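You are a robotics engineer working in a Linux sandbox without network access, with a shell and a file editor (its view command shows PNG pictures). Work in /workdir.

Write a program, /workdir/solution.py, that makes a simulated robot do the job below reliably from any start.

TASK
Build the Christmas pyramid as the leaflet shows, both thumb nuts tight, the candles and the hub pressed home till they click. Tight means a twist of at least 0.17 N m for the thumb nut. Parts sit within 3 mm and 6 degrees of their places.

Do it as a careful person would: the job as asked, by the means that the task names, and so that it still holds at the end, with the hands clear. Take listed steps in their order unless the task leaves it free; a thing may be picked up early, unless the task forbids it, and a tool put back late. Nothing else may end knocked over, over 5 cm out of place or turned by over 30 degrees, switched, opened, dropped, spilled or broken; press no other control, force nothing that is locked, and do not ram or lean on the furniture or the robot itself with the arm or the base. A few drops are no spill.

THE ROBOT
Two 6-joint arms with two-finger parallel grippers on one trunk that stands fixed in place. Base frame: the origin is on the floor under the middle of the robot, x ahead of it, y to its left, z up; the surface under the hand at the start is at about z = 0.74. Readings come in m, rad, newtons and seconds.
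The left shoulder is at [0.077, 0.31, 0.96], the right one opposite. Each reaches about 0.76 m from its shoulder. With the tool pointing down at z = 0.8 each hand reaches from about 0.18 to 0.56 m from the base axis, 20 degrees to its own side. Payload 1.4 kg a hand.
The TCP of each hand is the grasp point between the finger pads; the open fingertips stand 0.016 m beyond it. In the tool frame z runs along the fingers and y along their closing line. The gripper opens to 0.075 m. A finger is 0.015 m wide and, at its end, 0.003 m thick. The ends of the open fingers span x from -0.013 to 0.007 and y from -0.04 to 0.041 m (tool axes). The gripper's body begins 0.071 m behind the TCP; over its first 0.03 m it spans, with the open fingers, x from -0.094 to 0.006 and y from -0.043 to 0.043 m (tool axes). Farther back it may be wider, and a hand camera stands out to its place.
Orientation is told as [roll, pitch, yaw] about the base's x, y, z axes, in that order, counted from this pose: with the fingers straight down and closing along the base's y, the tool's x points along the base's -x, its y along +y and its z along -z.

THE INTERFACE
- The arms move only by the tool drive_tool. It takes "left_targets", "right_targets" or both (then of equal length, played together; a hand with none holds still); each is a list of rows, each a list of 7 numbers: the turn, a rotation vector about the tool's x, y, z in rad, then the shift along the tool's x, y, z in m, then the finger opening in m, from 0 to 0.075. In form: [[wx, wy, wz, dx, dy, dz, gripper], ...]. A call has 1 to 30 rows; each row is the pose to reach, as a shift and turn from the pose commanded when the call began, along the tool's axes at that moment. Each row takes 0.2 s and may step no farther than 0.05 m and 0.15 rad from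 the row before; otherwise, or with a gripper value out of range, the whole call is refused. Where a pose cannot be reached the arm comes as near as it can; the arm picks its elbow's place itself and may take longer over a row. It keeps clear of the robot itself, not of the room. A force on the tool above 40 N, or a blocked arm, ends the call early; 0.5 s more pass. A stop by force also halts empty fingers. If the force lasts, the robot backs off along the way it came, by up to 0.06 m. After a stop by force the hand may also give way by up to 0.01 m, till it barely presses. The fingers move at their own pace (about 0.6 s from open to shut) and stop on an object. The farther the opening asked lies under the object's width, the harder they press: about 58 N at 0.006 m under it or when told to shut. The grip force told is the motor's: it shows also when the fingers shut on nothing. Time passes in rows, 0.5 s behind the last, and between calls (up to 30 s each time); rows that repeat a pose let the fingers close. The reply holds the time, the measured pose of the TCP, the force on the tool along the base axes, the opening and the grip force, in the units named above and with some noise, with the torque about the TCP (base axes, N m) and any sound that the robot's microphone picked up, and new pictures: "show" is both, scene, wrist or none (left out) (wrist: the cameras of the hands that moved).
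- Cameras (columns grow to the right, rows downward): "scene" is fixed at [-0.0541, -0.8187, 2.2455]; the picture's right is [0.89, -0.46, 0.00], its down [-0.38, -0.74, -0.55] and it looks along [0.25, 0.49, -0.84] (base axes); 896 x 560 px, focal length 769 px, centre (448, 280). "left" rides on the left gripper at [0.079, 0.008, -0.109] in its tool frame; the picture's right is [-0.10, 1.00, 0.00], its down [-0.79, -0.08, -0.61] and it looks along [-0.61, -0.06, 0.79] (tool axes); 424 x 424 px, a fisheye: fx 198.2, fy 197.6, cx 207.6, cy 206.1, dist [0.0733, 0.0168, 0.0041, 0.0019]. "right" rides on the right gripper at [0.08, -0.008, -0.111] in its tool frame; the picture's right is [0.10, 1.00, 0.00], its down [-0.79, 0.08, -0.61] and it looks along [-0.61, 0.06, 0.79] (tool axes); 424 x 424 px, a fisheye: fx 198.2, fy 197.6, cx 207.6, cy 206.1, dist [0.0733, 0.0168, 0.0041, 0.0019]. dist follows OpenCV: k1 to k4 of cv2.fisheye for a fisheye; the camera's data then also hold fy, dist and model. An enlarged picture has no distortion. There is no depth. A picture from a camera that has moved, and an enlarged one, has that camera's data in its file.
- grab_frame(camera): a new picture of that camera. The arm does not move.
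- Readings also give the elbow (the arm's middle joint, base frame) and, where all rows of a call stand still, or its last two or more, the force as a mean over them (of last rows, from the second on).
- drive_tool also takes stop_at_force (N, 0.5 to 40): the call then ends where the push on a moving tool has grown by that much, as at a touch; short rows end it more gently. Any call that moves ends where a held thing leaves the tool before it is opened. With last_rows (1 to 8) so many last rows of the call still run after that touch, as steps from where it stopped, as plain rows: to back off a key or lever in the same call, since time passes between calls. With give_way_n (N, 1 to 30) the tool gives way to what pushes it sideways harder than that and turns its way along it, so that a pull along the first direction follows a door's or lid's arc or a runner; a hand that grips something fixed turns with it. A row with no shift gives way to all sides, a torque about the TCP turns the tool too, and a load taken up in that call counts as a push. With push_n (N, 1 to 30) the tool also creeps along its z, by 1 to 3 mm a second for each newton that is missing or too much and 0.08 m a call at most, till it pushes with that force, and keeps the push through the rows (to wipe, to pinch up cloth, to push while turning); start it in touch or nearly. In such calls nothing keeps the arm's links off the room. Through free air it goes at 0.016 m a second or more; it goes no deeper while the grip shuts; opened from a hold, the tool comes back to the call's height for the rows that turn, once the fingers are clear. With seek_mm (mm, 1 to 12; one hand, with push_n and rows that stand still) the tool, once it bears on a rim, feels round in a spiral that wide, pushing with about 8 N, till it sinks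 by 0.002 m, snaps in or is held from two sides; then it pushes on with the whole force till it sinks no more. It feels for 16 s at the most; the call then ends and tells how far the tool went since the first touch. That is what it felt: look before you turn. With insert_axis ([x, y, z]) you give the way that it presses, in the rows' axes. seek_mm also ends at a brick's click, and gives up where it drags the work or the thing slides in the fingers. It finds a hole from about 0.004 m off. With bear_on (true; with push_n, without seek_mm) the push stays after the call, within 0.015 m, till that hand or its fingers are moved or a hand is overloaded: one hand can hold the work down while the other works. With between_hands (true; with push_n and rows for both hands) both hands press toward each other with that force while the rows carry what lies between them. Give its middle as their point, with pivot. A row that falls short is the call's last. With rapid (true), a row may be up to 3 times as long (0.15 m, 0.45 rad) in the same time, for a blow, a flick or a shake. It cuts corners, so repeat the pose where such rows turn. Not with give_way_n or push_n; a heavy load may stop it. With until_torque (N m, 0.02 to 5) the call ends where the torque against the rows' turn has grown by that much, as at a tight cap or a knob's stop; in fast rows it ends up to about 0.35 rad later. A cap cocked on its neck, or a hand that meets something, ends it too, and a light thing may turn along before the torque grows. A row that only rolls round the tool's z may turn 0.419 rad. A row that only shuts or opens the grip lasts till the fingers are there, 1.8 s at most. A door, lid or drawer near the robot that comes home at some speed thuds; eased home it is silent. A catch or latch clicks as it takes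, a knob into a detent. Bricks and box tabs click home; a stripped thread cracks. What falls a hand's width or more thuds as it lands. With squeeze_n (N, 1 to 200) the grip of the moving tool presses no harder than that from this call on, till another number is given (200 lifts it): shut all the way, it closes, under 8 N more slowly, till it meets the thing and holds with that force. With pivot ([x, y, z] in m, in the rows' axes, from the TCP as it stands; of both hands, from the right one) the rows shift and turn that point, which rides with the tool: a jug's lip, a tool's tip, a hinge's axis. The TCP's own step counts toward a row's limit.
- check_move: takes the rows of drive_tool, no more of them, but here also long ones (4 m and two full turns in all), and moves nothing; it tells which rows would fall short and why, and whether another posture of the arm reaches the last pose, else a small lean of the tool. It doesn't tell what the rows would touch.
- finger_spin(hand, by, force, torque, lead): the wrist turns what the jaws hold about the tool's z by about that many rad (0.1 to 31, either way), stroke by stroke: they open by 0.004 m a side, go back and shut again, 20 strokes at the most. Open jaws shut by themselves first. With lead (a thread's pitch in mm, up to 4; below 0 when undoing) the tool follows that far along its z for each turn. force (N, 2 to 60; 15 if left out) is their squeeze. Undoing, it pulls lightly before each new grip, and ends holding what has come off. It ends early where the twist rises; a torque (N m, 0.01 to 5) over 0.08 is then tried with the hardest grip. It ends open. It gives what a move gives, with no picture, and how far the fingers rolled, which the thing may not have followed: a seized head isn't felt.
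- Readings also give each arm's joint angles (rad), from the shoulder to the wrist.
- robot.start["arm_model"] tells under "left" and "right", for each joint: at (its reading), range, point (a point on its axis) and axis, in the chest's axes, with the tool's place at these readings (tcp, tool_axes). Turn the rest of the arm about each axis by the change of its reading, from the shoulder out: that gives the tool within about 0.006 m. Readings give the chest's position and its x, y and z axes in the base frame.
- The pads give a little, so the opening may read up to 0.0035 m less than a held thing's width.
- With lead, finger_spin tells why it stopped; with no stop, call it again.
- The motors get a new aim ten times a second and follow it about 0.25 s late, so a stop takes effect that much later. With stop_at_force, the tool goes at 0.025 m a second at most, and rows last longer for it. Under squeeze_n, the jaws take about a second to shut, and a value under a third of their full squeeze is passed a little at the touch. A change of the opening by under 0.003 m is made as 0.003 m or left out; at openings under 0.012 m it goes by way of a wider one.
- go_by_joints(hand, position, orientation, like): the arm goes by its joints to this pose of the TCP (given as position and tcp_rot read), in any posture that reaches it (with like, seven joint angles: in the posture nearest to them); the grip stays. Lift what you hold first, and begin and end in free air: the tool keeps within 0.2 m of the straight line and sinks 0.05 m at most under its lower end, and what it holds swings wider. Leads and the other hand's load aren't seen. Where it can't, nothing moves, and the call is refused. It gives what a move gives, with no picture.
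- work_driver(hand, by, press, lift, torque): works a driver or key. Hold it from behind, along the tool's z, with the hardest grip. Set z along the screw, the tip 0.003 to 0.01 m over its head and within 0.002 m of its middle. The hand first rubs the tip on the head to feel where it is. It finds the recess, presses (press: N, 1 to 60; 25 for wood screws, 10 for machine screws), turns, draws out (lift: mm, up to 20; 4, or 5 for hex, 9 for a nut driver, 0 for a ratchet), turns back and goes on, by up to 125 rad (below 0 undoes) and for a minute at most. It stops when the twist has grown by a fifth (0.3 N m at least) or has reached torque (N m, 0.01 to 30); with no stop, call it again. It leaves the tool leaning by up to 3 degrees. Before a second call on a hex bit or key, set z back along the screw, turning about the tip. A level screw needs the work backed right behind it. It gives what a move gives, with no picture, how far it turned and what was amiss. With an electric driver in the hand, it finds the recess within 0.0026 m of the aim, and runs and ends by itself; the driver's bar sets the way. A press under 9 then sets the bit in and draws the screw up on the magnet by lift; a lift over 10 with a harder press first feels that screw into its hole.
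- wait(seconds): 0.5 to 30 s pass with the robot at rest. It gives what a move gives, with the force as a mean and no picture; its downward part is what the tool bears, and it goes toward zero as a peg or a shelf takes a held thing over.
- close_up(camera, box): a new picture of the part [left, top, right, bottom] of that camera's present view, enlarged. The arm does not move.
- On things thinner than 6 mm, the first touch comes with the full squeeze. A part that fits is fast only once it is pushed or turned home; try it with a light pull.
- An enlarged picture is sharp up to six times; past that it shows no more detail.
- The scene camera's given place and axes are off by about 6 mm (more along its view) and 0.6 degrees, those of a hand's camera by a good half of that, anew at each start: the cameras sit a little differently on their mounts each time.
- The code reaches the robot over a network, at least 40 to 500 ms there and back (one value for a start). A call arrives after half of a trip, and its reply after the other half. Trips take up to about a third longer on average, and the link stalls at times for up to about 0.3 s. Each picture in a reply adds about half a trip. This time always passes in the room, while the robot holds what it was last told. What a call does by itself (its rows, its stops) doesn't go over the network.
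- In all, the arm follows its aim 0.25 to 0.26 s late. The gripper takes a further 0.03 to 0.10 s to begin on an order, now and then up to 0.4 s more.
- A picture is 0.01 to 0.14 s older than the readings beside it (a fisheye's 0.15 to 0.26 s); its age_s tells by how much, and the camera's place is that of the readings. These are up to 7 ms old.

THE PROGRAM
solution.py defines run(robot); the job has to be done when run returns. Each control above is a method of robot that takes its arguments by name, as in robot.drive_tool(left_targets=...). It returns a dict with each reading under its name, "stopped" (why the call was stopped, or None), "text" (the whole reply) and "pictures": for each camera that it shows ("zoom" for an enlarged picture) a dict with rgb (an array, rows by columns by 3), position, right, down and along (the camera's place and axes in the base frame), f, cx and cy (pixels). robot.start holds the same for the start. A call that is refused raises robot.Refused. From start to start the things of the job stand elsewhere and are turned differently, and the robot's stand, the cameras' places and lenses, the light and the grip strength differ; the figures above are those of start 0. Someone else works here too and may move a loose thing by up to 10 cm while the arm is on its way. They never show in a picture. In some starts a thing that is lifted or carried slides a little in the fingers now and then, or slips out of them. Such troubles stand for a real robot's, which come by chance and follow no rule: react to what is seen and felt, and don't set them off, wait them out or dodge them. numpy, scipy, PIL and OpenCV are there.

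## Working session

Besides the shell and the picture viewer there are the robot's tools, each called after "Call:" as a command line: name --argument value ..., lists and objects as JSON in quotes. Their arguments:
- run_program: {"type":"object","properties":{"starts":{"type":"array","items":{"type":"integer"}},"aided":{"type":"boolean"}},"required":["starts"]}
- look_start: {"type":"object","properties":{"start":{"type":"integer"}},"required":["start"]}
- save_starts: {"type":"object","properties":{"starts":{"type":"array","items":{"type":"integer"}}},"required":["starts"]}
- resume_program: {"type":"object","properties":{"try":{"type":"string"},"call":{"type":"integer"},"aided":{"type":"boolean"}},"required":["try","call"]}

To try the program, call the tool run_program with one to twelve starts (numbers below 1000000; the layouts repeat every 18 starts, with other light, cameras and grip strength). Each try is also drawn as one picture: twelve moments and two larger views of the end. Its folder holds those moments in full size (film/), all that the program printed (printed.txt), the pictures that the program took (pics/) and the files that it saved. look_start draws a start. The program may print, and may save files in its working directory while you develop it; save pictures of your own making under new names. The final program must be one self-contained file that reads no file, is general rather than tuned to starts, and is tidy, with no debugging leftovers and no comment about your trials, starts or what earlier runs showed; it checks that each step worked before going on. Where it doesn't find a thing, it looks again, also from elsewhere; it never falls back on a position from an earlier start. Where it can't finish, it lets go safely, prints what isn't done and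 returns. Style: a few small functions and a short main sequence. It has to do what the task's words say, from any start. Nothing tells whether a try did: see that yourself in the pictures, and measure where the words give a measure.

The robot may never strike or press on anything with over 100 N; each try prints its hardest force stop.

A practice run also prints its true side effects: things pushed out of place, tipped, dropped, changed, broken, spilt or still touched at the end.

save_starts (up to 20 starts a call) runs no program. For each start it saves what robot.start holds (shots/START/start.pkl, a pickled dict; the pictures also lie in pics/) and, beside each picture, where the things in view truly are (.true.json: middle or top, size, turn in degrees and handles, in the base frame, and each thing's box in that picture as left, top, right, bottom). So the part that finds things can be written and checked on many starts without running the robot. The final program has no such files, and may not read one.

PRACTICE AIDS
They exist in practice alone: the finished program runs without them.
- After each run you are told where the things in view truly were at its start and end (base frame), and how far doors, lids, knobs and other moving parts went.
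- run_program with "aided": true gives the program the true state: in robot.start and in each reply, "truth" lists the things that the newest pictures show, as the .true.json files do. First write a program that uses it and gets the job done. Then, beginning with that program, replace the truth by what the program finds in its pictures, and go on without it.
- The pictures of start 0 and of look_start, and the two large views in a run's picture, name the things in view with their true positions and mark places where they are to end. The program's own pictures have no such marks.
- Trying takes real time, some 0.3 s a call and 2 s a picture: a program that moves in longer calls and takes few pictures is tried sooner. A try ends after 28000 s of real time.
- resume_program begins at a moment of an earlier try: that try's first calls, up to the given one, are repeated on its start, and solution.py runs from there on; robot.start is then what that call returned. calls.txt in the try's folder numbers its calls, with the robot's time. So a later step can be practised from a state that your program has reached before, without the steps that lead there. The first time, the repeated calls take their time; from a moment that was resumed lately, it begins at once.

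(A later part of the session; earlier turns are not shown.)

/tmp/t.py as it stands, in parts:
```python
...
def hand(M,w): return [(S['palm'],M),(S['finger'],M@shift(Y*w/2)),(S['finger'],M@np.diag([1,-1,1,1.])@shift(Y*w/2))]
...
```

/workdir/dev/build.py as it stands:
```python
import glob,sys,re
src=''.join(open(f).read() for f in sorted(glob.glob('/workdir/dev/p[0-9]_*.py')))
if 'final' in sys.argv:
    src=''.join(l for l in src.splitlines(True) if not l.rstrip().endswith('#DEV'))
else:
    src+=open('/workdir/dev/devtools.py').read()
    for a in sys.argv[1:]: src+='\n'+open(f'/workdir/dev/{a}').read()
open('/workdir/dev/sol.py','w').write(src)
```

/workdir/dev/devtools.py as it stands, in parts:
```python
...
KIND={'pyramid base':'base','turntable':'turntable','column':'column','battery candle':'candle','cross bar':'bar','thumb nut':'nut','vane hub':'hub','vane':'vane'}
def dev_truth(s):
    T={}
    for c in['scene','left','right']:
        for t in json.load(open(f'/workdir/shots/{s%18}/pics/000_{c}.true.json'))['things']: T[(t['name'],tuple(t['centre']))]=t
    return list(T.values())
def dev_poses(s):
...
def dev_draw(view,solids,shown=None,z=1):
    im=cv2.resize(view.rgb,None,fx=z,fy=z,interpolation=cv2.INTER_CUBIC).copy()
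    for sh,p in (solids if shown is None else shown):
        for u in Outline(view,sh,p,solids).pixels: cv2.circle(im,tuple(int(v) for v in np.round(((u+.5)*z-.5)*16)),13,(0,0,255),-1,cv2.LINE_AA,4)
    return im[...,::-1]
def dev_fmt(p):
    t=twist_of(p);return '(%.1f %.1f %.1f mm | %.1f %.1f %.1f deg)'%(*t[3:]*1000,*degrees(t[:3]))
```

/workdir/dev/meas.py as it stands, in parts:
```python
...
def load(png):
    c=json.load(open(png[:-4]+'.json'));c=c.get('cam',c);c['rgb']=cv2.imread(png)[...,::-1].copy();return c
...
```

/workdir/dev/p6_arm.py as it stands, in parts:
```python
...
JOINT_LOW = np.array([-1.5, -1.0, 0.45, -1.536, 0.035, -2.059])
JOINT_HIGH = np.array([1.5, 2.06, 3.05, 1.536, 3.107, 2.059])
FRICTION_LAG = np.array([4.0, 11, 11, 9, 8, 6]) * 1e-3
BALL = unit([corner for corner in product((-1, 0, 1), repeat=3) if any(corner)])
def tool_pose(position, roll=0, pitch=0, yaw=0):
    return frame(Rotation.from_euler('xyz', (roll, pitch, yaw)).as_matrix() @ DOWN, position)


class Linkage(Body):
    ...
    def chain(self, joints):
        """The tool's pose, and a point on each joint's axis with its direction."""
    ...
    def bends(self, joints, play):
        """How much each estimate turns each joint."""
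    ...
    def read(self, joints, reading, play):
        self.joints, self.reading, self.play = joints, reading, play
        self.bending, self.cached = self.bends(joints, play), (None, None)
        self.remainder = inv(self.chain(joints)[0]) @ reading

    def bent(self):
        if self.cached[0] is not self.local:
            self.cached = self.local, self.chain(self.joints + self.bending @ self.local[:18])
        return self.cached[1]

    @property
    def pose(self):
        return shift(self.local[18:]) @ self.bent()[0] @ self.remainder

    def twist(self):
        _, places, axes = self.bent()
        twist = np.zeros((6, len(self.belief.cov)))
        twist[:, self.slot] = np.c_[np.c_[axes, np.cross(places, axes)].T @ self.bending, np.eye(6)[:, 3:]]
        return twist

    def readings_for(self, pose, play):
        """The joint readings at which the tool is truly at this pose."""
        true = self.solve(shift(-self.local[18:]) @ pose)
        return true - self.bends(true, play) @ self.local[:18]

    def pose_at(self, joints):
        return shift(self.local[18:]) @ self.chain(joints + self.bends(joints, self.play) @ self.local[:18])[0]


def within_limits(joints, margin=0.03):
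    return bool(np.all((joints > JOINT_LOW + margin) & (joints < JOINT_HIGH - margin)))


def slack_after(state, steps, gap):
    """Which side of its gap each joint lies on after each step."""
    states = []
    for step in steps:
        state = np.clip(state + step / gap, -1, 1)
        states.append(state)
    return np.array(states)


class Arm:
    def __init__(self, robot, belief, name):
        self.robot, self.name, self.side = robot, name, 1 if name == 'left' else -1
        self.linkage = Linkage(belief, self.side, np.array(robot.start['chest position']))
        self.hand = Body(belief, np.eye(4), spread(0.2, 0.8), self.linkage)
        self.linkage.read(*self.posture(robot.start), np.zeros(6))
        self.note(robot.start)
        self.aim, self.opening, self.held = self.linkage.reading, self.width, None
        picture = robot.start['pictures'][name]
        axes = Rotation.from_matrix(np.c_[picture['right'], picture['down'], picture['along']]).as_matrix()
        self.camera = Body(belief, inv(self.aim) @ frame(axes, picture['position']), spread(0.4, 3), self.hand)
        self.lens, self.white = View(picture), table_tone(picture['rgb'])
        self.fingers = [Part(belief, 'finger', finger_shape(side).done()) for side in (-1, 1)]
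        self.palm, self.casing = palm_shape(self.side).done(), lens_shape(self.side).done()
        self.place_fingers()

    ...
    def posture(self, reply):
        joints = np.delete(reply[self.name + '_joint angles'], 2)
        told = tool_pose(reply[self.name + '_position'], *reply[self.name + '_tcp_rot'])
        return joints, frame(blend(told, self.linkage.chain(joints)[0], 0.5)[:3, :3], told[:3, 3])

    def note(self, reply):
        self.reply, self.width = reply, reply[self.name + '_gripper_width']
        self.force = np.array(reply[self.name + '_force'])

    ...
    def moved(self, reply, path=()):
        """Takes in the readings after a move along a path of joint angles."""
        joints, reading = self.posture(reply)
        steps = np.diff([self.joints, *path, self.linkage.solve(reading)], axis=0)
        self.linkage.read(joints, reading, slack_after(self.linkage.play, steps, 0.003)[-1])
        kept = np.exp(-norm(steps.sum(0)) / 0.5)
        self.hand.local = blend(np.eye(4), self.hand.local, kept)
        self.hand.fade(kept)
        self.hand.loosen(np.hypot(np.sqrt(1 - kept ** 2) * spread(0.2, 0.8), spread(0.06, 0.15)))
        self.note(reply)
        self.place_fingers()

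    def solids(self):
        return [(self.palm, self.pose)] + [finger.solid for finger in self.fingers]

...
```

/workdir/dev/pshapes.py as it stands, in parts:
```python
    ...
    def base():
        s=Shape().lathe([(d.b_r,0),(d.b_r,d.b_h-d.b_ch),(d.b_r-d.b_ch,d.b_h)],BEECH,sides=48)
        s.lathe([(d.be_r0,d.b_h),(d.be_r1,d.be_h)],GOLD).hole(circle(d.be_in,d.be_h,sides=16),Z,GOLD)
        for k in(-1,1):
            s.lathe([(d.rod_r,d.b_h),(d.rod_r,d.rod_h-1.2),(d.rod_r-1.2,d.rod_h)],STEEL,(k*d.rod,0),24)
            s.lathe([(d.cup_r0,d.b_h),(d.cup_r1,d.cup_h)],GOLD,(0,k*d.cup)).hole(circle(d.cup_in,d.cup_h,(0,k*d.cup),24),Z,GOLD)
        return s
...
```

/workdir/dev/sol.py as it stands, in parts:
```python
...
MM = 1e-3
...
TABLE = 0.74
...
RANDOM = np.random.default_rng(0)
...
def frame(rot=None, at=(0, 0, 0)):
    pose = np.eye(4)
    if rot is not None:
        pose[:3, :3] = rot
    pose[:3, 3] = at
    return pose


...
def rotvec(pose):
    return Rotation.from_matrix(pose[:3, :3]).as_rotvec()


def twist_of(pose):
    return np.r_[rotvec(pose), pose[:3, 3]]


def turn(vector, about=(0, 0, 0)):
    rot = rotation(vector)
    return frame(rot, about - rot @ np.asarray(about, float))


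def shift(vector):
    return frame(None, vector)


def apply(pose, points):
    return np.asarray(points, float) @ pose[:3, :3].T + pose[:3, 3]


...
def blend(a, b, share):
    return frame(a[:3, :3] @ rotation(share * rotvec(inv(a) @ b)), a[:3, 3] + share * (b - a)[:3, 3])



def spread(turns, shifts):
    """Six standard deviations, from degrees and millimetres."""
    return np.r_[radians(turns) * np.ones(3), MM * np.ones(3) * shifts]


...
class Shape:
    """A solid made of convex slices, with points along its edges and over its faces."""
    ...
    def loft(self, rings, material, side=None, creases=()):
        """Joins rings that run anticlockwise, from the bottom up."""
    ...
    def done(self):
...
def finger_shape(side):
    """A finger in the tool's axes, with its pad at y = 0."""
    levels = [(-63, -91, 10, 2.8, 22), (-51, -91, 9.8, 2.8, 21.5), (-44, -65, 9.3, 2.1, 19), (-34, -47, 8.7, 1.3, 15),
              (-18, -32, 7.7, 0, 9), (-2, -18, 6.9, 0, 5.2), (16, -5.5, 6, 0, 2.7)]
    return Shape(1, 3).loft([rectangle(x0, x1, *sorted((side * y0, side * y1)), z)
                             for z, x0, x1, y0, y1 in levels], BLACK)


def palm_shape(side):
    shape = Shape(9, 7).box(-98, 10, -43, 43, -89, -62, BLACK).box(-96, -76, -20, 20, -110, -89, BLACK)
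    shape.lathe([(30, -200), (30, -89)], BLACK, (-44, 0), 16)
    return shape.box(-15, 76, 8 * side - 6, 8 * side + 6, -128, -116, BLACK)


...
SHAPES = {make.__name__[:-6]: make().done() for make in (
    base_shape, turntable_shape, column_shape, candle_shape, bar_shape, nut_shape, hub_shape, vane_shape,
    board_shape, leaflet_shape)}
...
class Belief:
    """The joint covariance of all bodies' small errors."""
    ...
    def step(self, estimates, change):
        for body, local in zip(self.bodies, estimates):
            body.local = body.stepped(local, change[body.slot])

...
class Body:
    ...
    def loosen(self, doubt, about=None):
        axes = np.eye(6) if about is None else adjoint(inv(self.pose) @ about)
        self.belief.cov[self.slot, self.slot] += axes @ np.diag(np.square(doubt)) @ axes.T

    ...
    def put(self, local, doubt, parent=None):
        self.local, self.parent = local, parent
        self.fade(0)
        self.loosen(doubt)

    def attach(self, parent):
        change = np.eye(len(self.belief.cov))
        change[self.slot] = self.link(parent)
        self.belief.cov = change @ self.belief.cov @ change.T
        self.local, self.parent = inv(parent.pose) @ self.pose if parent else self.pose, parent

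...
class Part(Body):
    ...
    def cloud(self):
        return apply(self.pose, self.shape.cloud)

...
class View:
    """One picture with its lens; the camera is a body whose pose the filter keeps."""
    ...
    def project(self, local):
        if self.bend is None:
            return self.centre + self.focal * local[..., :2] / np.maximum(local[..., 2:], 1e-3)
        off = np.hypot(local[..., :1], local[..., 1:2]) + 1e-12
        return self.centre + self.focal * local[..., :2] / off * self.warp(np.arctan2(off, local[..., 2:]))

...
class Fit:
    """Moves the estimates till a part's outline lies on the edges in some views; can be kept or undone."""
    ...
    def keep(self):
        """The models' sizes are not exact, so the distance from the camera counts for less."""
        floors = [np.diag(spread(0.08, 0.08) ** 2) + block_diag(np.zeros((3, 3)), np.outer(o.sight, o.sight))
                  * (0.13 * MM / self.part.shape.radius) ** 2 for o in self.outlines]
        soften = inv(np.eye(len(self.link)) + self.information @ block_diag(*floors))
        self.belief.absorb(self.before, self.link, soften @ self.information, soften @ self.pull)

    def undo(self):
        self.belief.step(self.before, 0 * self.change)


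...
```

```bash
cd /workdir/dev; python3 - <<'E'
s=open('p6_arm.py').read()
a=s.index("    def readings_for(self, pose, play):");b=s.index("def within_limits")
s=s[:a]+'''    def reading_for(self, true, play=np.zeros(6)):
        return true - self.bends(true, play) @ self.local[:18]


'''+s[b:]
a=s.index("def within_limits");b=s.index("def slack_after")
s=s[:a]+s[b:]
s=s.replace('''    @property
    def joints(self):
        return self.linkage.solve(self.linkage.reading)
''','''    @property
    def joints(self):
        return self.solve(self.pose)

    @property
    def motors(self):
        return self.linkage.solve(self.linkage.reading)

    def solve(self, pose):
        return self.linkage.solve(shift(-self.linkage.local[18:]) @ pose @ inv(self.hand.local))

    def pose_at(self, joints):
        return shift(self.linkage.local[18:]) @ self.linkage.chain(joints)[0] @ self.hand.local

    def leeway(self, pose):
        """How far the joints are from their limits at a pose; below zero it is out of reach."""
        motors = self.solve(pose) - self.linkage.bending @ self.linkage.local[:18]
        return min((motors - JOINT_LOW).min(), (JOINT_HIGH - motors).min()) - 0.03
''')
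s=s.replace("steps = np.diff([self.joints, *path,","steps = np.diff([self.motors, *path,")
s=s.replace('''    def solids(self):
        return [(self.palm''','''    def drive(self, poses, **options):
        rows = [[*map(float, twist_of(inv(self.aim) @ pose)), float(self.opening)] for pose in poses]
        reply = self.robot.drive_tool(**{self.name + '_targets': rows}, **options)
        dev_call(self, poses, options, reply)  #DEV
        self.aim = poses[-1]
        return reply

    def follow(self, path, rest=0, **options):
        """Drives along true joint angles, leading each motor by the lag of its friction."""
        steps = np.diff([self.joints, *path], axis=0)
        plays = slack_after(self.linkage.play, steps, 0.003)
        motors = np.array([self.linkage.reading_for(*state) for state in zip(path, plays)])
        lag = np.clip((self.linkage.solve(self.aim) - self.motors) / FRICTION_LAG, -1, 1)
        aims = np.clip(motors + slack_after(lag, steps, 0.002) * FRICTION_LAG, JOINT_LOW, JOINT_HIGH)
        poses = [self.linkage.chain(joints)[0] for joints in [*aims, *aims[-1:].repeat(rest, 0)]]
        for start in range(0, len(poses), 30):
            reply = self.drive(poses[start:start + 30], **options)
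            if reply['stopped']:
                break
        self.moved(reply, () if reply['stopped'] else motors[:-2])
        self.settle_aim(0 if reply['stopped'] else 2.5)
        return reply

    def settle_aim(self, lags):
        """The pose that the arm was last told cannot lie far from the one that it reads."""
        lead = np.clip(self.linkage.solve(self.aim) - self.motors, -lags * FRICTION_LAG, lags * FRICTION_LAG)
        self.aim = self.linkage.chain(self.motors + lead)[0]

    def slide(self, *poses, pace=10 * MM, **options):
        """Moves the tool along straight lines."""
        path = []
        for a, b in zip([self.pose, *poses], poses):
            count = int(max(norm((b - a)[:3, 3]) / pace, norm(rotvec(inv(a) @ b)) / 0.07)) + 2
            path += [self.solve(blend(a, b, share)) for share in np.linspace(0, 1, count + 1)[1:]]
        return self.follow(path, **options)

    def sweep(self, corners, **options):
        """Moves by the joints through some postures, starting and ending gently."""
        corners = np.array([self.joints, *corners])
        fine = np.vstack([np.linspace(a, b, 12, endpoint=False) for a, b in zip(corners, corners[1:])] + [corners[-1]])
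        poses = [self.pose_at(joints) for joints in fine]
        rows = np.cumsum([0] + [max(norm((b - a)[:3, 3]) / 0.03, norm(rotvec(inv(a) @ b)) / 0.1) + 1e-6
                                for a, b in zip(poses, poses[1:])])
        speeds = np.r_[0.4, np.ones(int(rows[-1])), 0.6, 0.25]
        marks = np.cumsum(speeds) / speeds.sum() * rows[-1]
        return self.follow(np.transpose([np.interp(marks, rows, joint) for joint in fine.T]), **options)

    def grip(self, opening, **options):
        self.opening = np.clip(opening, 0, 0.075)
        reply = self.drive([self.aim], **options)
        self.moved(reply)
        return reply

    def solids(self):
        return [(self.palm''')
s=s.replace("finger_shape(side).done()) for side","finger_shape(side).done()) for side")
s+='''
    def obstacle(self):
        balls = self.balls(self.joints)[:, None] + 0.055 * BALL
        return np.vstack([apply(self.pose, self.skin(self.width)), balls.reshape(-1, 3)])
'''
open('p6_arm.py','w').write(s)
s=open('p3_parts.py').read()
s=s.replace("return Shape(1, 3).loft(","return Shape(1, 4).loft(").replace("Shape(9, 7)","Shape(9, 11)")
open('p3_parts.py','w').write(s)
E
cat > p7_world.py <<'E'


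# ---------------------------------------------------------------- the world

KIT = dict(board=2, leaflet=1, base=1, turntable=1, bar=1, hub=1, column=2, vane=6, candle=2, nut=2)
GOOD_FIT = 0.55


class Trouble(Exception):
    """A step did not work."""


class World:
    def __init__(self, robot):
        self.robot, self.belief = robot, Belief()
        self.arms = self.left, self.right = [Arm(robot, self.belief, name) for name in ('left', 'right')]
        self.parts = [Part(self.belief, kind) for kind, count in KIT.items() for _ in range(count)]
        self.base = self.all('base')[0]

    def all(self, kind):
        return [part for part in self.parts if part.kind == kind]

    def known(self):
        return [part for part in self.parts if part.known]

    def other(self, arm):
        return self.left if arm is self.right else self.right

    def solids(self, but=None):
        return [part.solid for part in self.known() if part is not but] + self.left.solids() + self.right.solids()

    def shoot(self, arm, points=None):
        """A new picture of a hand's camera, enlarged round some points if they are given."""
        if points is None:
            return View(self.robot.grab_frame(camera=arm.name)['pictures'][arm.name], arm.camera, arm.white)
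        pixels = arm.lens.project(apply(inv(arm.camera.pose), points))
        side = int(np.clip(np.ptp(pixels, axis=0).max() + 16, 72, 280))
        left, top = np.clip((pixels.min(0) + pixels.max(0) - side) / 2, 2, arm.lens.size - side - 2).astype(int).tolist()
        reply = self.robot.close_up(camera=arm.name, box=[left, top, left + side, top + side])
        return View(reply['pictures']['zoom'], arm.camera, arm.white)

    def see(self, views, parts):
        """Fits parts to views, one after the other; tells which of them were found there."""
        found = []
        for part in parts:
            fit = Fit(self, part, views)
            dev_fit(self, fit)  #DEV
            if fit.share > GOOD_FIT:
                fit.keep()
                found.append(part)
            else:
                fit.undo()
        dev_views(self, views, parts)  #DEV
        return found


class Room:
    """What one arm must keep clear of, as things stand now."""

    def __init__(self, world, arm, ignore=()):
        self.arm, self.skins = arm, {}
        clouds = [part.cloud for part in world.known() if part is not arm.held and part not in ignore]
        self.tree = cKDTree(np.vstack(clouds + [world.other(arm).obstacle()]), balanced_tree=False)
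        self.load = apply(arm.held.local, arm.held.shape.cloud[::3]) if arm.held else None

    def distances(self, points):
        nearest = self.tree.query(points, distance_upper_bound=0.025)[0]
        return np.minimum(np.minimum(nearest, 0.025), np.minimum(points[:, 2] - TABLE + MM, points[:, 0] - 0.11))

    def gap(self, pose, opening, loaded=False):
        """The arm's least distance from things beyond a margin, which grows away from the fingertips."""
        if opening not in self.skins:
            skin = self.arm.skin(opening)
            self.skins[opening] = skin, np.clip(0.07 * norm(skin * (1, 0, 1) - 0.016 * Z, axis=1) + 2 * MM, 0, 0.011)
        skin, margin = self.skins[opening]
        gaps = [self.distances(apply(pose, skin)) - margin,
                self.tree.query(self.arm.balls(self.arm.solve(pose)), distance_upper_bound=0.08)[0] - 0.05]
        if loaded and self.load is not None:
            gaps.append(self.distances(apply(pose, self.load)) - 3 * MM)
        return min(gap.min() for gap in gaps)

    def passable(self, corners, opening, end_gaps):
        """Whether a way by the joints is free; more room is asked for away from its ends."""
        corners = np.array(corners)
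        way = np.vstack([np.linspace(a, b, int(np.abs(b - a) @ (25, 25, 20, 14, 12, 7)) + 3)[1:]
                         for a, b in zip(corners, corners[1:])])[:-1]
        for joints in way[RANDOM.permutation(len(way))]:
            wanted = min(0.012, *(gap - MM + 0.02 * norm(joints - end) for gap, end in zip(end_gaps, corners[[0, -1]])))
            if self.gap(self.arm.pose_at(joints), opening, True) < wanted:
                return False
        return True


def travel(world, arm, pose, opening=None, rest=1):
    """Takes the hand to a pose by a free way, with its fingers going to an opening."""
    room, start, end = Room(world, arm), arm.joints, arm.solve(pose)
    opening = arm.opening if opening is None else opening
    widest = max(arm.width, opening)
    end_gaps = [min(room.gap(at, widest, True), 4 * MM) for at in (arm.pose, pose)]
    for attempt in range(80):
        lift = np.array([0, -0.25, -0.6, 0.5, 0, 0]) * 0.12 * min(attempt, 6)
        stray = RANDOM.standard_normal((2, 6)) * min(0.012 * max(attempt - 6, 0), 0.4)
        vias = np.clip([start, end] + lift + stray, JOINT_LOW + 0.12, JOINT_HIGH - 0.12)
        corners = [*vias, end] if attempt else [end]
        if room.passable([start, *corners], widest, end_gaps):
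            break
    else:
        raise Trouble(f'the {arm.name} hand has no free way')
    dev_log('travel', arm.name, attempt, np.array(end_gaps) * 1000)  #DEV
    arm.opening = opening
    if arm.sweep(corners, rest=rest)['stopped']:
        raise Trouble(f'the {arm.name} hand was stopped on its way')
E
cat >> devtools.py <<'E'
DEV=dict(t=0,n=0,fits=[],f=None,call=0)
def dev_log(*a):
    if DEV['f'] is None: DEV['f']=open('dev.log','w')
    print('%.0f'%DEV['t'],*a,file=DEV['f'],flush=True)
def dev_call(arm,poses,options,r):
    DEV['t']=r['t'];P=tool_pose(r[arm.name+'_position'],*r[arm.name+'_tcp_rot'])
    extra=[l for l in r['text'].split('\n') if not l.startswith(('t:','left_','right_','chest','left joints','right joints'))]
    dev_log('  drive',arm.name[0],len(poses),{k:(np.round(v,2).tolist()) for k,v in options.items()} or '','at',P[:3,3]*1000,'aim-at',(poses[-1]-P)[:3,3]*1000,'F',r[arm.name+'_force'],'w %.1f'%(r[arm.name+'_gripper_width']*1000),r[arm.name+'_gripper_force'],r['stopped'] or '',*extra)
def dev_fit(w,f):
    if f.count:
        now=f.part.pose,f.outlines[0].view.camera.pose;f.undo();old=f.part.pose,f.outlines[0].view.camera.pose;w.belief.step(f.before,f.change)
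        d=inv(inv(old[1])@old[0])@inv(now[1])@now[0]
        DEV['fits'].append('%s %.2f/%d s%.1f d%.1f/%.1f'%(f.part.kind[:4],f.share,f.count,f.surprise,norm(d[:3,3])*1000,degrees(norm(rotvec(d)))))
def dev_views(w,views,parts):
    S=w.solids();DEV['n']+=1
    im=np.hstack([dev_draw(v,S,[p.solid for p in parts]) for v in views])
    cv2.imwrite('v%03d.jpg'%DEV['n'],im,[1,88]);dev_log('see v%03d'%DEV['n'],' | '.join(DEV['fits']));DEV['fits']=[]
def dev_start(): return int(os.getcwd().split('start')[-1].split('_')[0])
def dev_seed(w,s):
    for k,P in dev_poses(s):
        p=[p for p in w.all(k) if not p.known][0];p.known=True
        p.put(P,spread((.02,.02,1) if k in('board','base') else (.7,.7,1),(1,1,.1 if k in('board','base') else .5)))
E
python3 - <<'E'
import sys;sys.path.insert(0,'/workdir/dev')
import os;os.system('python3 /workdir/dev/build.py')
from sol import *
for s in range(18):
    T=dev_truth(s);P=dev_poses(s)
    print(s,'base',[(t['centre'][:2],t['yaw']) for t in T if t['name']=='pyramid base'][0],'boards',*['(%.0f %.0f %.0f)'%(p[0,3]*1e3,p[1,3]*1e3,degrees(rotvec(p)[2])) for k,p in P if k=='board'],*['%s:%d@%.0f,%.0f'%(KIND[t['name']][:3],t['tilt'],t['centre'][0]*1e3,t['centre'][1]*1e3) for t in T if t['tilt'] or t['name']=='thumb nut'])
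E
```

```text
0 base ([0.41, 0.026], -72.0) boards (408 259 2) (423 -263 6) bar:15@340,380 nut:0@540,-233 nut:90@620,-136
1 base ([0.529, 0.034], -25.0) boards (472 260 -1) (455 -221 0) tur:15@550,396 van:11@607,-170 nut:0@353,-261 nut:0@547,-172
2 base ([0.443, 0.043], 10.0) boards (455 260 0) (455 -221 0) tur:16@467,394 van:162@318,-81 nut:0@584,-35 nut:0@591,-209 hub:29@612,-308
3 base ([0.418, 0.012], -91.0) boards (455 260 0) (445 -233 -6) nut:0@541,-148 nut:0@586,-209
4 base ([0.51, 0.023], 84.0) boards (456 255 4) (455 -210 2) tur:17@495,391 bar:180@335,380 nut:0@577,-169 nut:0@534,-180
5 base ([0.458, 0.014], 159.0) boards (457 253 7) (455 -251 -7) nut:0@588,-216 nut:0@533,-251 hub:30@604,-326
6 base ([0.452, 0.12], 150.0) boards (494 350 0) (500 -134 -4) bar:12@391,458 nut:180@632,4 nut:90@672,-142 hub:30@652,-193
7 base ([0.49, 0.033], 96.0) boards (511 256 2) (505 -221 0) van:31@368,-280 nut:90@602,-51 nut:90@565,-381
8 base ([0.415, 0.01], 126.0) boards (455 260 0) (445 -243 -2) tur:17@565,392 van:30@310,-167 nut:0@542,-143 nut:0@546,-245
9 base ([0.478, 0.098], 94.0) boards (455 310 0) (454 -169 -1) bar:11@367,430 van:136@329,-305 nut:0@577,-116 nut:0@558,-157
10 base ([0.403, 0.032], -3.0) boards (450 261 -2) (469 -222 1) nut:0@587,-117 nut:0@596,-170
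11 base ([0.52, -0.014], 86.0) boards (455 210 0) (472 -278 -6) tur:18@469,341 nut:90@581,-153 nut:0@563,-286
12 base ([0.449, -0.071], 16.0) boards (505 160 0) (520 -305 -3) tur:16@519,295 nut:0@635,-210 nut:0@641,-270
13 base ([0.436, -0.073], -82.0) boards (384 154 1) (405 -321 0) van:164@232,-234 van:33@269,-350 nut:90@488,-153 nut:0@508,-307
14 base ([0.491, 0.032], -10.0) boards (505 260 0) (497 -212 -7) tur:17@610,392 nut:180@685,-155 nut:0@596,-172 hub:31@642,-320
15 base ([0.501, 0.069], -21.0) boards (455 310 0) (455 -171 0) nut:0@589,-290 nut:90@637,-148
16 base ([0.49, 0.089], -177.0) boards (505 360 0) (489 -145 3) nut:90@679,-63 nut:0@612,-128
17 base ([0.454, 0.009], 112.0) boards (424 260 1) (409 -237 0) tur:17@509,395 nut:137@585,-103 nut:0@498,-179 hub:33@564,-311
```

```bash
cd /workdir/dev; head -8 ../runs/009_start3/calls.txt | cut -c1-200; cat > p9_work.py <<'E'


# ---------------------------------------------------------------- grasps

SPINS = [turn(Z * k * pi / 12) for k in range(24)]
FLIPS = [np.eye(4), turn(Z * pi), turn(X * pi), turn(Y * pi)]
SYMMETRIES = dict(base=SPINS, turntable=SPINS, candle=SPINS, nut=SPINS, hub=SPINS, vane=FLIPS[:1], bar=FLIPS,
                  column=[flip @ spin for flip in FLIPS[::2] for spin in SPINS])

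# Where each part may be pinched, in mm: x and z on the part, how far the fingertips pass that point, the width.
PINCHES = dict(base=[(0, 21.5, 4.5, 23)], turntable=[(0, 82, 14, 6)], candle=[(0, 38, 12, 11.8)],
               column=[(0, 36, 12, 20)], bar=[(0, 0, 2.5, 24), (31, 0, 2.5, 24), (-31, 0, 2.5, 24)],
               nut=[(0, 13, 7, 24.6)], hub=[(0, 9.5, 6.5, 54)], vane=[(15, 9, 6, 8.7)])


class Grasp:
    """A pose of the tool in a part's frame."""

    def __init__(self, pose, width, depth, cost):
        self.pose, self.width, self.depth, self.cost = pose, width, depth, cost
        self.opening = round(width + 0.014, 4)


def grasps(kind, pitches=(0, -15, 15, -30, 30, -45, 45)):
    found = []
    for rank, (x, z, depth, width) in enumerate(PINCHES[kind]):
        for pitch, yaw in product(radians(pitches), (pi, 0) if kind == 'vane' else (0,)):
            depth_here = depth - (5.5 * abs(sin(pitch)) if depth < 5 else 0) / max(abs(cos(pitch)), 0.7) * 0.5
            pose = tool_pose((x * MM, 0, z * MM), 0, pitch, yaw) @ shift((depth_here - 16) * MM * Z)
            found.append(Grasp(pose, width * MM, depth_here * MM, abs(pitch) + 0.15 * rank + 0.3 * (kind == 'vane' and yaw > 0)))
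    return sorted(found, key=lambda grasp: grasp.cost)


def backed(pose, distance):
    return pose @ shift(-distance * Z)


def raised(pose, height):
    return shift(height * Z) @ pose


def awkwardness(arm, pose):
    joints = arm.solve(pose)
    return 3 * max(0, 0.2 - arm.leeway(pose)) + 0.1 * abs(joints[5]) + 0.2 * abs(joints[4] - pi / 2)


def easiest(room, poses, opening, rise):
    """Of some tool poses, the one with the least cost that the hand can back away from and rise from."""
    arm = room.arm
    for cost, k in sorted((awkwardness(arm, pose), k) for k, pose in enumerate(poses) if arm.leeway(pose) > 0):
        way = [poses[k], backed(poses[k], 0.015), backed(poses[k], 0.04), raised(poses[k], rise)]
        if all(arm.leeway(pose) > 0 for pose in way) and all(room.gap(pose, opening) > 0 for pose in way):
            return cost, k
    return np.inf, None


def plan_direct(world, arm, part, goals, rise):
    room, best = Room(world, arm), (np.inf, None)
    for grasp in grasps(part.kind):
        if grasp.cost < best[0]:
            turned = [symmetry @ grasp.pose for symmetry in SYMMETRIES[part.kind]]
            pick_cost, k = easiest(room, [part.pose @ pose for pose in turned], grasp.opening, 0.03)
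            put_cost, _ = easiest(room, [goal @ grasp.pose for goal in goals], grasp.opening, rise)
            if grasp.cost + pick_cost + put_cost < best[0]:
                best = grasp.cost + pick_cost + put_cost, Grasp(turned[k], grasp.width, grasp.depth, grasp.cost)
    return best


def check(world, arm, parts, extra=()):
    """Takes an enlarged picture of some parts and tells which of them are where they were believed."""
    view = world.shoot(arm, np.vstack([part.cloud[::7] for part in parts]))
    return world.see([view], [*parts, *extra])


def pick(world, arm, part, grasp, squeeze=40):
    travel(world, arm, backed(part.pose @ grasp.pose, 0.04), grasp.opening)
    part.loosen(spread((0.3, 0.3, 1), (1, 1, 0.3)))
    if part not in check(world, arm, [part], arm.fingers):
        raise Trouble(f'the {part.kind} is not where it was')
    arm.slide(backed(part.pose @ grasp.pose, 0.015), rest=1)
    check(world, arm, [part], arm.fingers)
    arm.slide(part.pose @ grasp.pose, pace=5 * MM)
    dev_log('grasp error', dev_fmt(inv(part.pose @ grasp.pose) @ arm.pose))  #DEV
    arm.grip(0, squeeze_n=squeeze)
    if abs(arm.width - grasp.width) > 4 * MM:
        raise Trouble(f'the {part.kind} is not in the fingers')
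    part.attach(arm.hand)
    arm.held = part
    part.local = shift(-Y * (part.local @ inv(inv(grasp.pose)) @ shift((0.016 - grasp.depth) * Z))[1, 3]) @ part.local
    part.loosen(spread((2, 1.5, 2), (0.7, 0.7, 0.7)), arm.pose @ shift((0.016 - grasp.depth) * Z))
    arm.slide(raised(arm.pose, 0.03), rest=1)
    if part not in check(world, arm, [part]):
        raise Trouble(f'the {part.kind} is not seen in the fingers')
    dev_log('in hand', dev_fmt(part.local @ grasp.pose))  #DEV
E
cat >> devtools.py <<'E'
class Counter:
    def __init__(s,robot): s.robot=robot;s.start=robot.start;s.Refused=robot.Refused
    def __getattr__(s,k):
        if k.startswith('__'): raise AttributeError(k)
        f=getattr(s.robot,k)
        def g(**a):
            r=f(**a);DEV['call']+=1
            if 'truth' in r and r['truth']: DEV['truth']=r['truth']
            return r
        return g
def dev_save(w,tag=''):
    import copy
    rb=w.robot;w.robot=w.left.robot=w.right.robot=None
    sh=[(p,p.shape) for p in w.parts]
    for p,_ in sh: p.shape=None
    def enc(o): return (type(o).__name__,id(o))
    import io
    class P(pickle.Pickler):
        def reducer_override(s,o):
            if isinstance(o,type) and globals().get(o.__name__) is o and o.__module__==__name__: return (eval,("__import__('builtins').DEVG[%r]"%o.__name__,))
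            return NotImplemented
    P(open('w%04d.pkl'%DEV['call'],'wb')).dump((w,DEV['call'],DEV['n']))
    for p,s in sh: p.shape=s
    w.robot=w.left.robot=w.right.robot=rb;dev_log('SAVED call',DEV['call'],tag)
def dev_load(path,robot):
    import builtins;builtins.DEVG=globals()
    w,DEV['call'],DEV['n']=pickle.load(open(path,'rb'))
    for p in w.parts: p.shape=SHAPES[p.kind]
    w.robot=w.left.robot=w.right.robot=robot;return w
E
cat > x1.py <<'E'
SURVEY=[((.36,.25,.99),0,-20,0),((.33,.25,.98),0,0,-60),((.38,.08,.99),0,-25,-35),((.50,.22,.98),15,-30,-20),((.36,.3,.98),-10,-5,45)]
def survey(w,arm):
    s=arm.side
    for k,(p,r,pi_,y) in enumerate(SURVEY):
        travel(w,arm,tool_pose(np.array(p)*(1,s,1),radians(r*s),radians(pi_),radians(y*s)),.075 if k==0 else .02)
        w.see([w.shoot(arm)],w.known()[:3]+arm.fingers+w.known()[3:])
        if k<2: w.see([w.shoot(arm,np.vstack([apply(f.pose,[[0,0,.016],[0,0,-.02]]) for f in arm.fingers]))],arm.fingers)
    park(w,arm)
def park(w,arm): travel(w,arm,tool_pose((.26,.42*arm.side,.99),0,0,radians(30*arm.side)))
def rel(w,part,seat): return inv(w.base.pose@seat)@part.pose
def err(w,part,seat):
    r=rel(w,part,seat);return 'xyz %s tilt %s'%(r[:3,3]*1000,degrees(r[:2,2]))
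def run(robot):
    w=World(Counter(robot));dev_seed(w,dev_start())
    park(w,w.right);survey(w,w.left);survey(w,w.right);dev_save(w,'surveyed')
    arm=w.left
    for part,seat,mouth in [(w.all('turntable')[0],shift([0,0,.015]),.012),(w.all('candle')[0],shift([0,.062,.015]),.013),(w.all('column')[0],shift([-.062,0,.058]),.109)]:
        goals=[w.base.pose@seat@S for S in SYMMETRIES[part.kind][:24]]
        cost,g=plan_direct(w,arm,part,goals,mouth+.02);dev_log('plan',part.kind,cost,g.cost)
        pick(w,arm,part,g)
        _,k=easiest(Room(w,arm),[G@inv(part.local) for G in goals],g.opening,mouth+.02)
        S=SYMMETRIES[part.kind][k];at=lambda h: raised(w.base.pose@seat@S@inv(part.local),h)
        travel(w,arm,at(mouth+.02))
        for h in(.012,.004):
            w.see([w.shoot(arm,np.vstack([part.cloud,w.base.cloud]))],[w.base,part]);dev_log('before',err(w,part,seat))
            arm.slide(at(mouth+h),pace=4*MM,rest=1)
        w.see([w.shoot(arm,np.vstack([part.cloud,w.base.cloud]))],[w.base,part]);dev_log('hover',err(w,part,seat));dev_save(w,'hover '+part.kind)
        arm.slide(at(mouth-.008),pace=2*MM,rest=2);dev_log('told',err(w,part,seat))
        w.base.loosen(spread((.1,.1,1),(1,1,.1)));part.loosen(spread(1,1),arm.pose);arm.hand.loosen(spread(.3,1.5))
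        w.see([w.shoot(arm,np.vstack([part.cloud,w.base.cloud]))],[w.base,part]);dev_log('seen',err(w,part,seat))
        if rel(w,part,seat)[2,3]>mouth-.003:
            r=arm.drive([arm.aim]*2,push_n=10,seek_mm=4,insert_axis=(arm.pose[:3,:3].T@-Z).tolist());arm.moved(r);arm.settle_aim(0)
            w.base.loosen(spread((.1,.1,2),(3,3,.1)));part.loosen(spread(2,2),arm.pose);arm.hand.loosen(spread(.3,1.5))
            w.see([w.shoot(arm,np.vstack([part.cloud,w.base.cloud]))],[w.base,part]);dev_log('sought',err(w,part,seat))
        if part.kind=='column': arm.slide(at(.01),pace=6*MM,stop_at_force=20)
        r=arm.drive([arm.aim]*15,push_n=20 if part.kind=='candle' else 4);arm.moved(r);arm.settle_aim(0);dev_log('told',err(w,part,seat))
        w.base.loosen(spread((.1,.1,2),(3,3,.1)));part.loosen(spread(2,2),arm.pose);arm.hand.loosen(spread(.3,1.5))
        w.see([w.shoot(arm,np.vstack([part.cloud,w.base.cloud]))],[w.base,part]);dev_log('pushed',err(w,part,seat))
        part.attach(w.base);arm.held=None;arm.grip(g.opening);arm.slide(backed(arm.pose,.04),rest=1)
        part.loosen(spread(1.5,(1,1,3)));w.base.loosen(spread((.1,.1,2),(2,2,.1)))
        w.see([w.shoot(arm,np.vstack([part.cloud,w.base.cloud]))],[w.base,part]);dev_log('left',err(w,part,seat));dev_save(w,'done '+part.kind)
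    park(w,arm)
E
python3 build.py x1.py && cp sol.py ../solution.py
```

```text
1 3.4 s drive_tool
2 6.5 s drive_tool
3 6.7 s grab_frame
4 9.7 s drive_tool
5 9.9 s close_up
6 10.2 s close_up
7 10.5 s close_up
8 14.3 s drive_tool
```

Call:
run_program --starts '[10,3]'

```text
start 10: the program ran to its end; ended at 173 s after 96 calls; force stops 1, the hardest at 40 N; side effects: none; picture: runs/010_start10/film.png
truly, at the start (base frame, m): pyramid base middle [0.403, 0.032, 0.802], turned -3.0 degrees; turntable middle [0.531, 0.304, 0.813], turned -92.0 degrees; column middle [0.49, 0.2, 0.789], turned -92.0 degrees; column middle [0.556, 0.199, 0.789], turned -92.0 degrees; cross bar middle [0.332, 0.231, 0.761], turned -108.0 degrees; vane middle [0.355, -0.153, 0.762], turned -90.0 degrees; vane middle [0.364, -0.275, 0.762], turned -89.0 degrees; vane middle [0.43, -0.171, 0.762], turned -89.0 degrees; vane middle [0.432, -0.273, 0.762], turned -89.0 degrees; vane middle [0.497, -0.169, 0.762], turned -89.0 degrees; vane middle [0.5, -0.271, 0.762], turned -89.0 degrees; thumb nut middle [0.587, -0.117, 0.768], turned -67.0 degrees; battery candle middle [0.421, 0.302, 0.776], turned -92.0 degrees; thumb nut middle [0.596, -0.17, 0.768], turned -53.0 degrees; battery candle middle [0.419, 0.222, 0.776], turned -92.0 degrees; vane hub middle [0.574, -0.313, 0.781], turned -144.0 degrees
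truly, at the end (base frame, m): pyramid base middle [0.399, 0.031, 0.802], turned -7.0 degrees; turntable middle [0.399, 0.031, 0.825], turned -126.0 degrees; column middle [0.337, 0.038, 0.799], turned -84.0 degrees; column middle [0.556, 0.199, 0.789], turned -92.0 degrees; cross bar middle [0.332, 0.231, 0.761], turned -108.0 degrees; vane middle [0.355, -0.153, 0.762], turned -90.0 degrees; vane middle [0.364, -0.275, 0.762], turned -89.0 degrees; vane middle [0.43, -0.171, 0.762], turned -89.0 degrees; vane middle [0.432, -0.273, 0.762], turned -89.0 degrees; vane middle [0.497, -0.169, 0.762], turned -89.0 degrees; vane middle [0.5, -0.271, 0.762], turned -89.0 degrees; thumb nut middle [0.587, -0.117, 0.768], turned -67.0 degrees; battery candle middle [0.406, 0.092, 0.791], turned -96.0 degrees; thumb nut middle [0.596, -0.17, 0.768], turned -53.0 degrees; battery candle middle [0.419, 0.222, 0.776], turned -92.0 degrees; vane hub middle [0.574, -0.313, 0.781], turned -144.0 degrees

start 3: the program ran to its end; ended at 196 s after 97 calls; force stops 1, the hardest at 40 N; side effects: none; picture: runs/010_start3/film.png
truly, at the start (base frame, m): pyramid base middle [0.418, 0.012, 0.802], turned -91.0 degrees; turntable middle [0.535, 0.305, 0.813], turned -90.0 degrees; column middle [0.497, 0.2, 0.789], turned -90.0 degrees; column middle [0.563, 0.2, 0.789], turned -90.0 degrees; cross bar middle [0.331, 0.363, 0.761], turned -76.0 degrees; vane middle [0.338, -0.137, 0.762], turned -112.0 degrees; vane middle [0.334, -0.273, 0.762], turned -96.0 degrees; vane middle [0.412, -0.178, 0.762], turned -96.0 degrees; vane middle [0.402, -0.28, 0.762], turned -96.0 degrees; vane middle [0.48, -0.185, 0.762], turned -96.0 degrees; vane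 middle [0.47, -0.287, 0.762], turned -96.0 degrees; thumb nut middle [0.541, -0.148, 0.768], turned -141.0 degrees; battery candle middle [0.425, 0.3, 0.776], turned -90.0 degrees; thumb nut middle [0.586, -0.209, 0.768], turned -104.0 degrees; battery candle middle [0.425, 0.22, 0.776], turned -90.0 degrees; vane hub middle [0.573, -0.314, 0.781], turned -110.0 degrees
truly, at the end (base frame, m): pyramid base middle [0.354, 0.083, 0.802], turned -54.0 degrees; turntable middle [0.353, 0.083, 0.825], turned 176.0 degrees; column middle [0.393, 0.14, 0.774], turned -2.0 degrees; column middle [0.56, 0.201, 0.789], turned -91.0 degrees; cross bar middle [0.332, 0.369, 0.761], turned -77.0 degrees; vane middle [0.338, -0.137, 0.762], turned -112.0 degrees; vane middle [0.334, -0.273, 0.762], turned -96.0 degrees; vane middle [0.412, -0.178, 0.762], turned -96.0 degrees; vane middle [0.402, -0.28, 0.762], turned -96.0 degrees; vane middle [0.48, -0.185, 0.762], turned -96.0 degrees; vane middle [0.47, -0.287, 0.762], turned -96.0 degrees; thumb nut middle [0.541, -0.148, 0.768], turned -141.0 degrees; battery candle middle [0.55, 0.112, 0.746], turned -173.0 degrees; thumb nut middle [0.586, -0.209, 0.768], turned -104.0 degrees; battery candle middle [0.423, 0.224, 0.776], turned -91.0 degrees; vane hub middle [0.573, -0.314, 0.781], turned -110.0 degrees
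```

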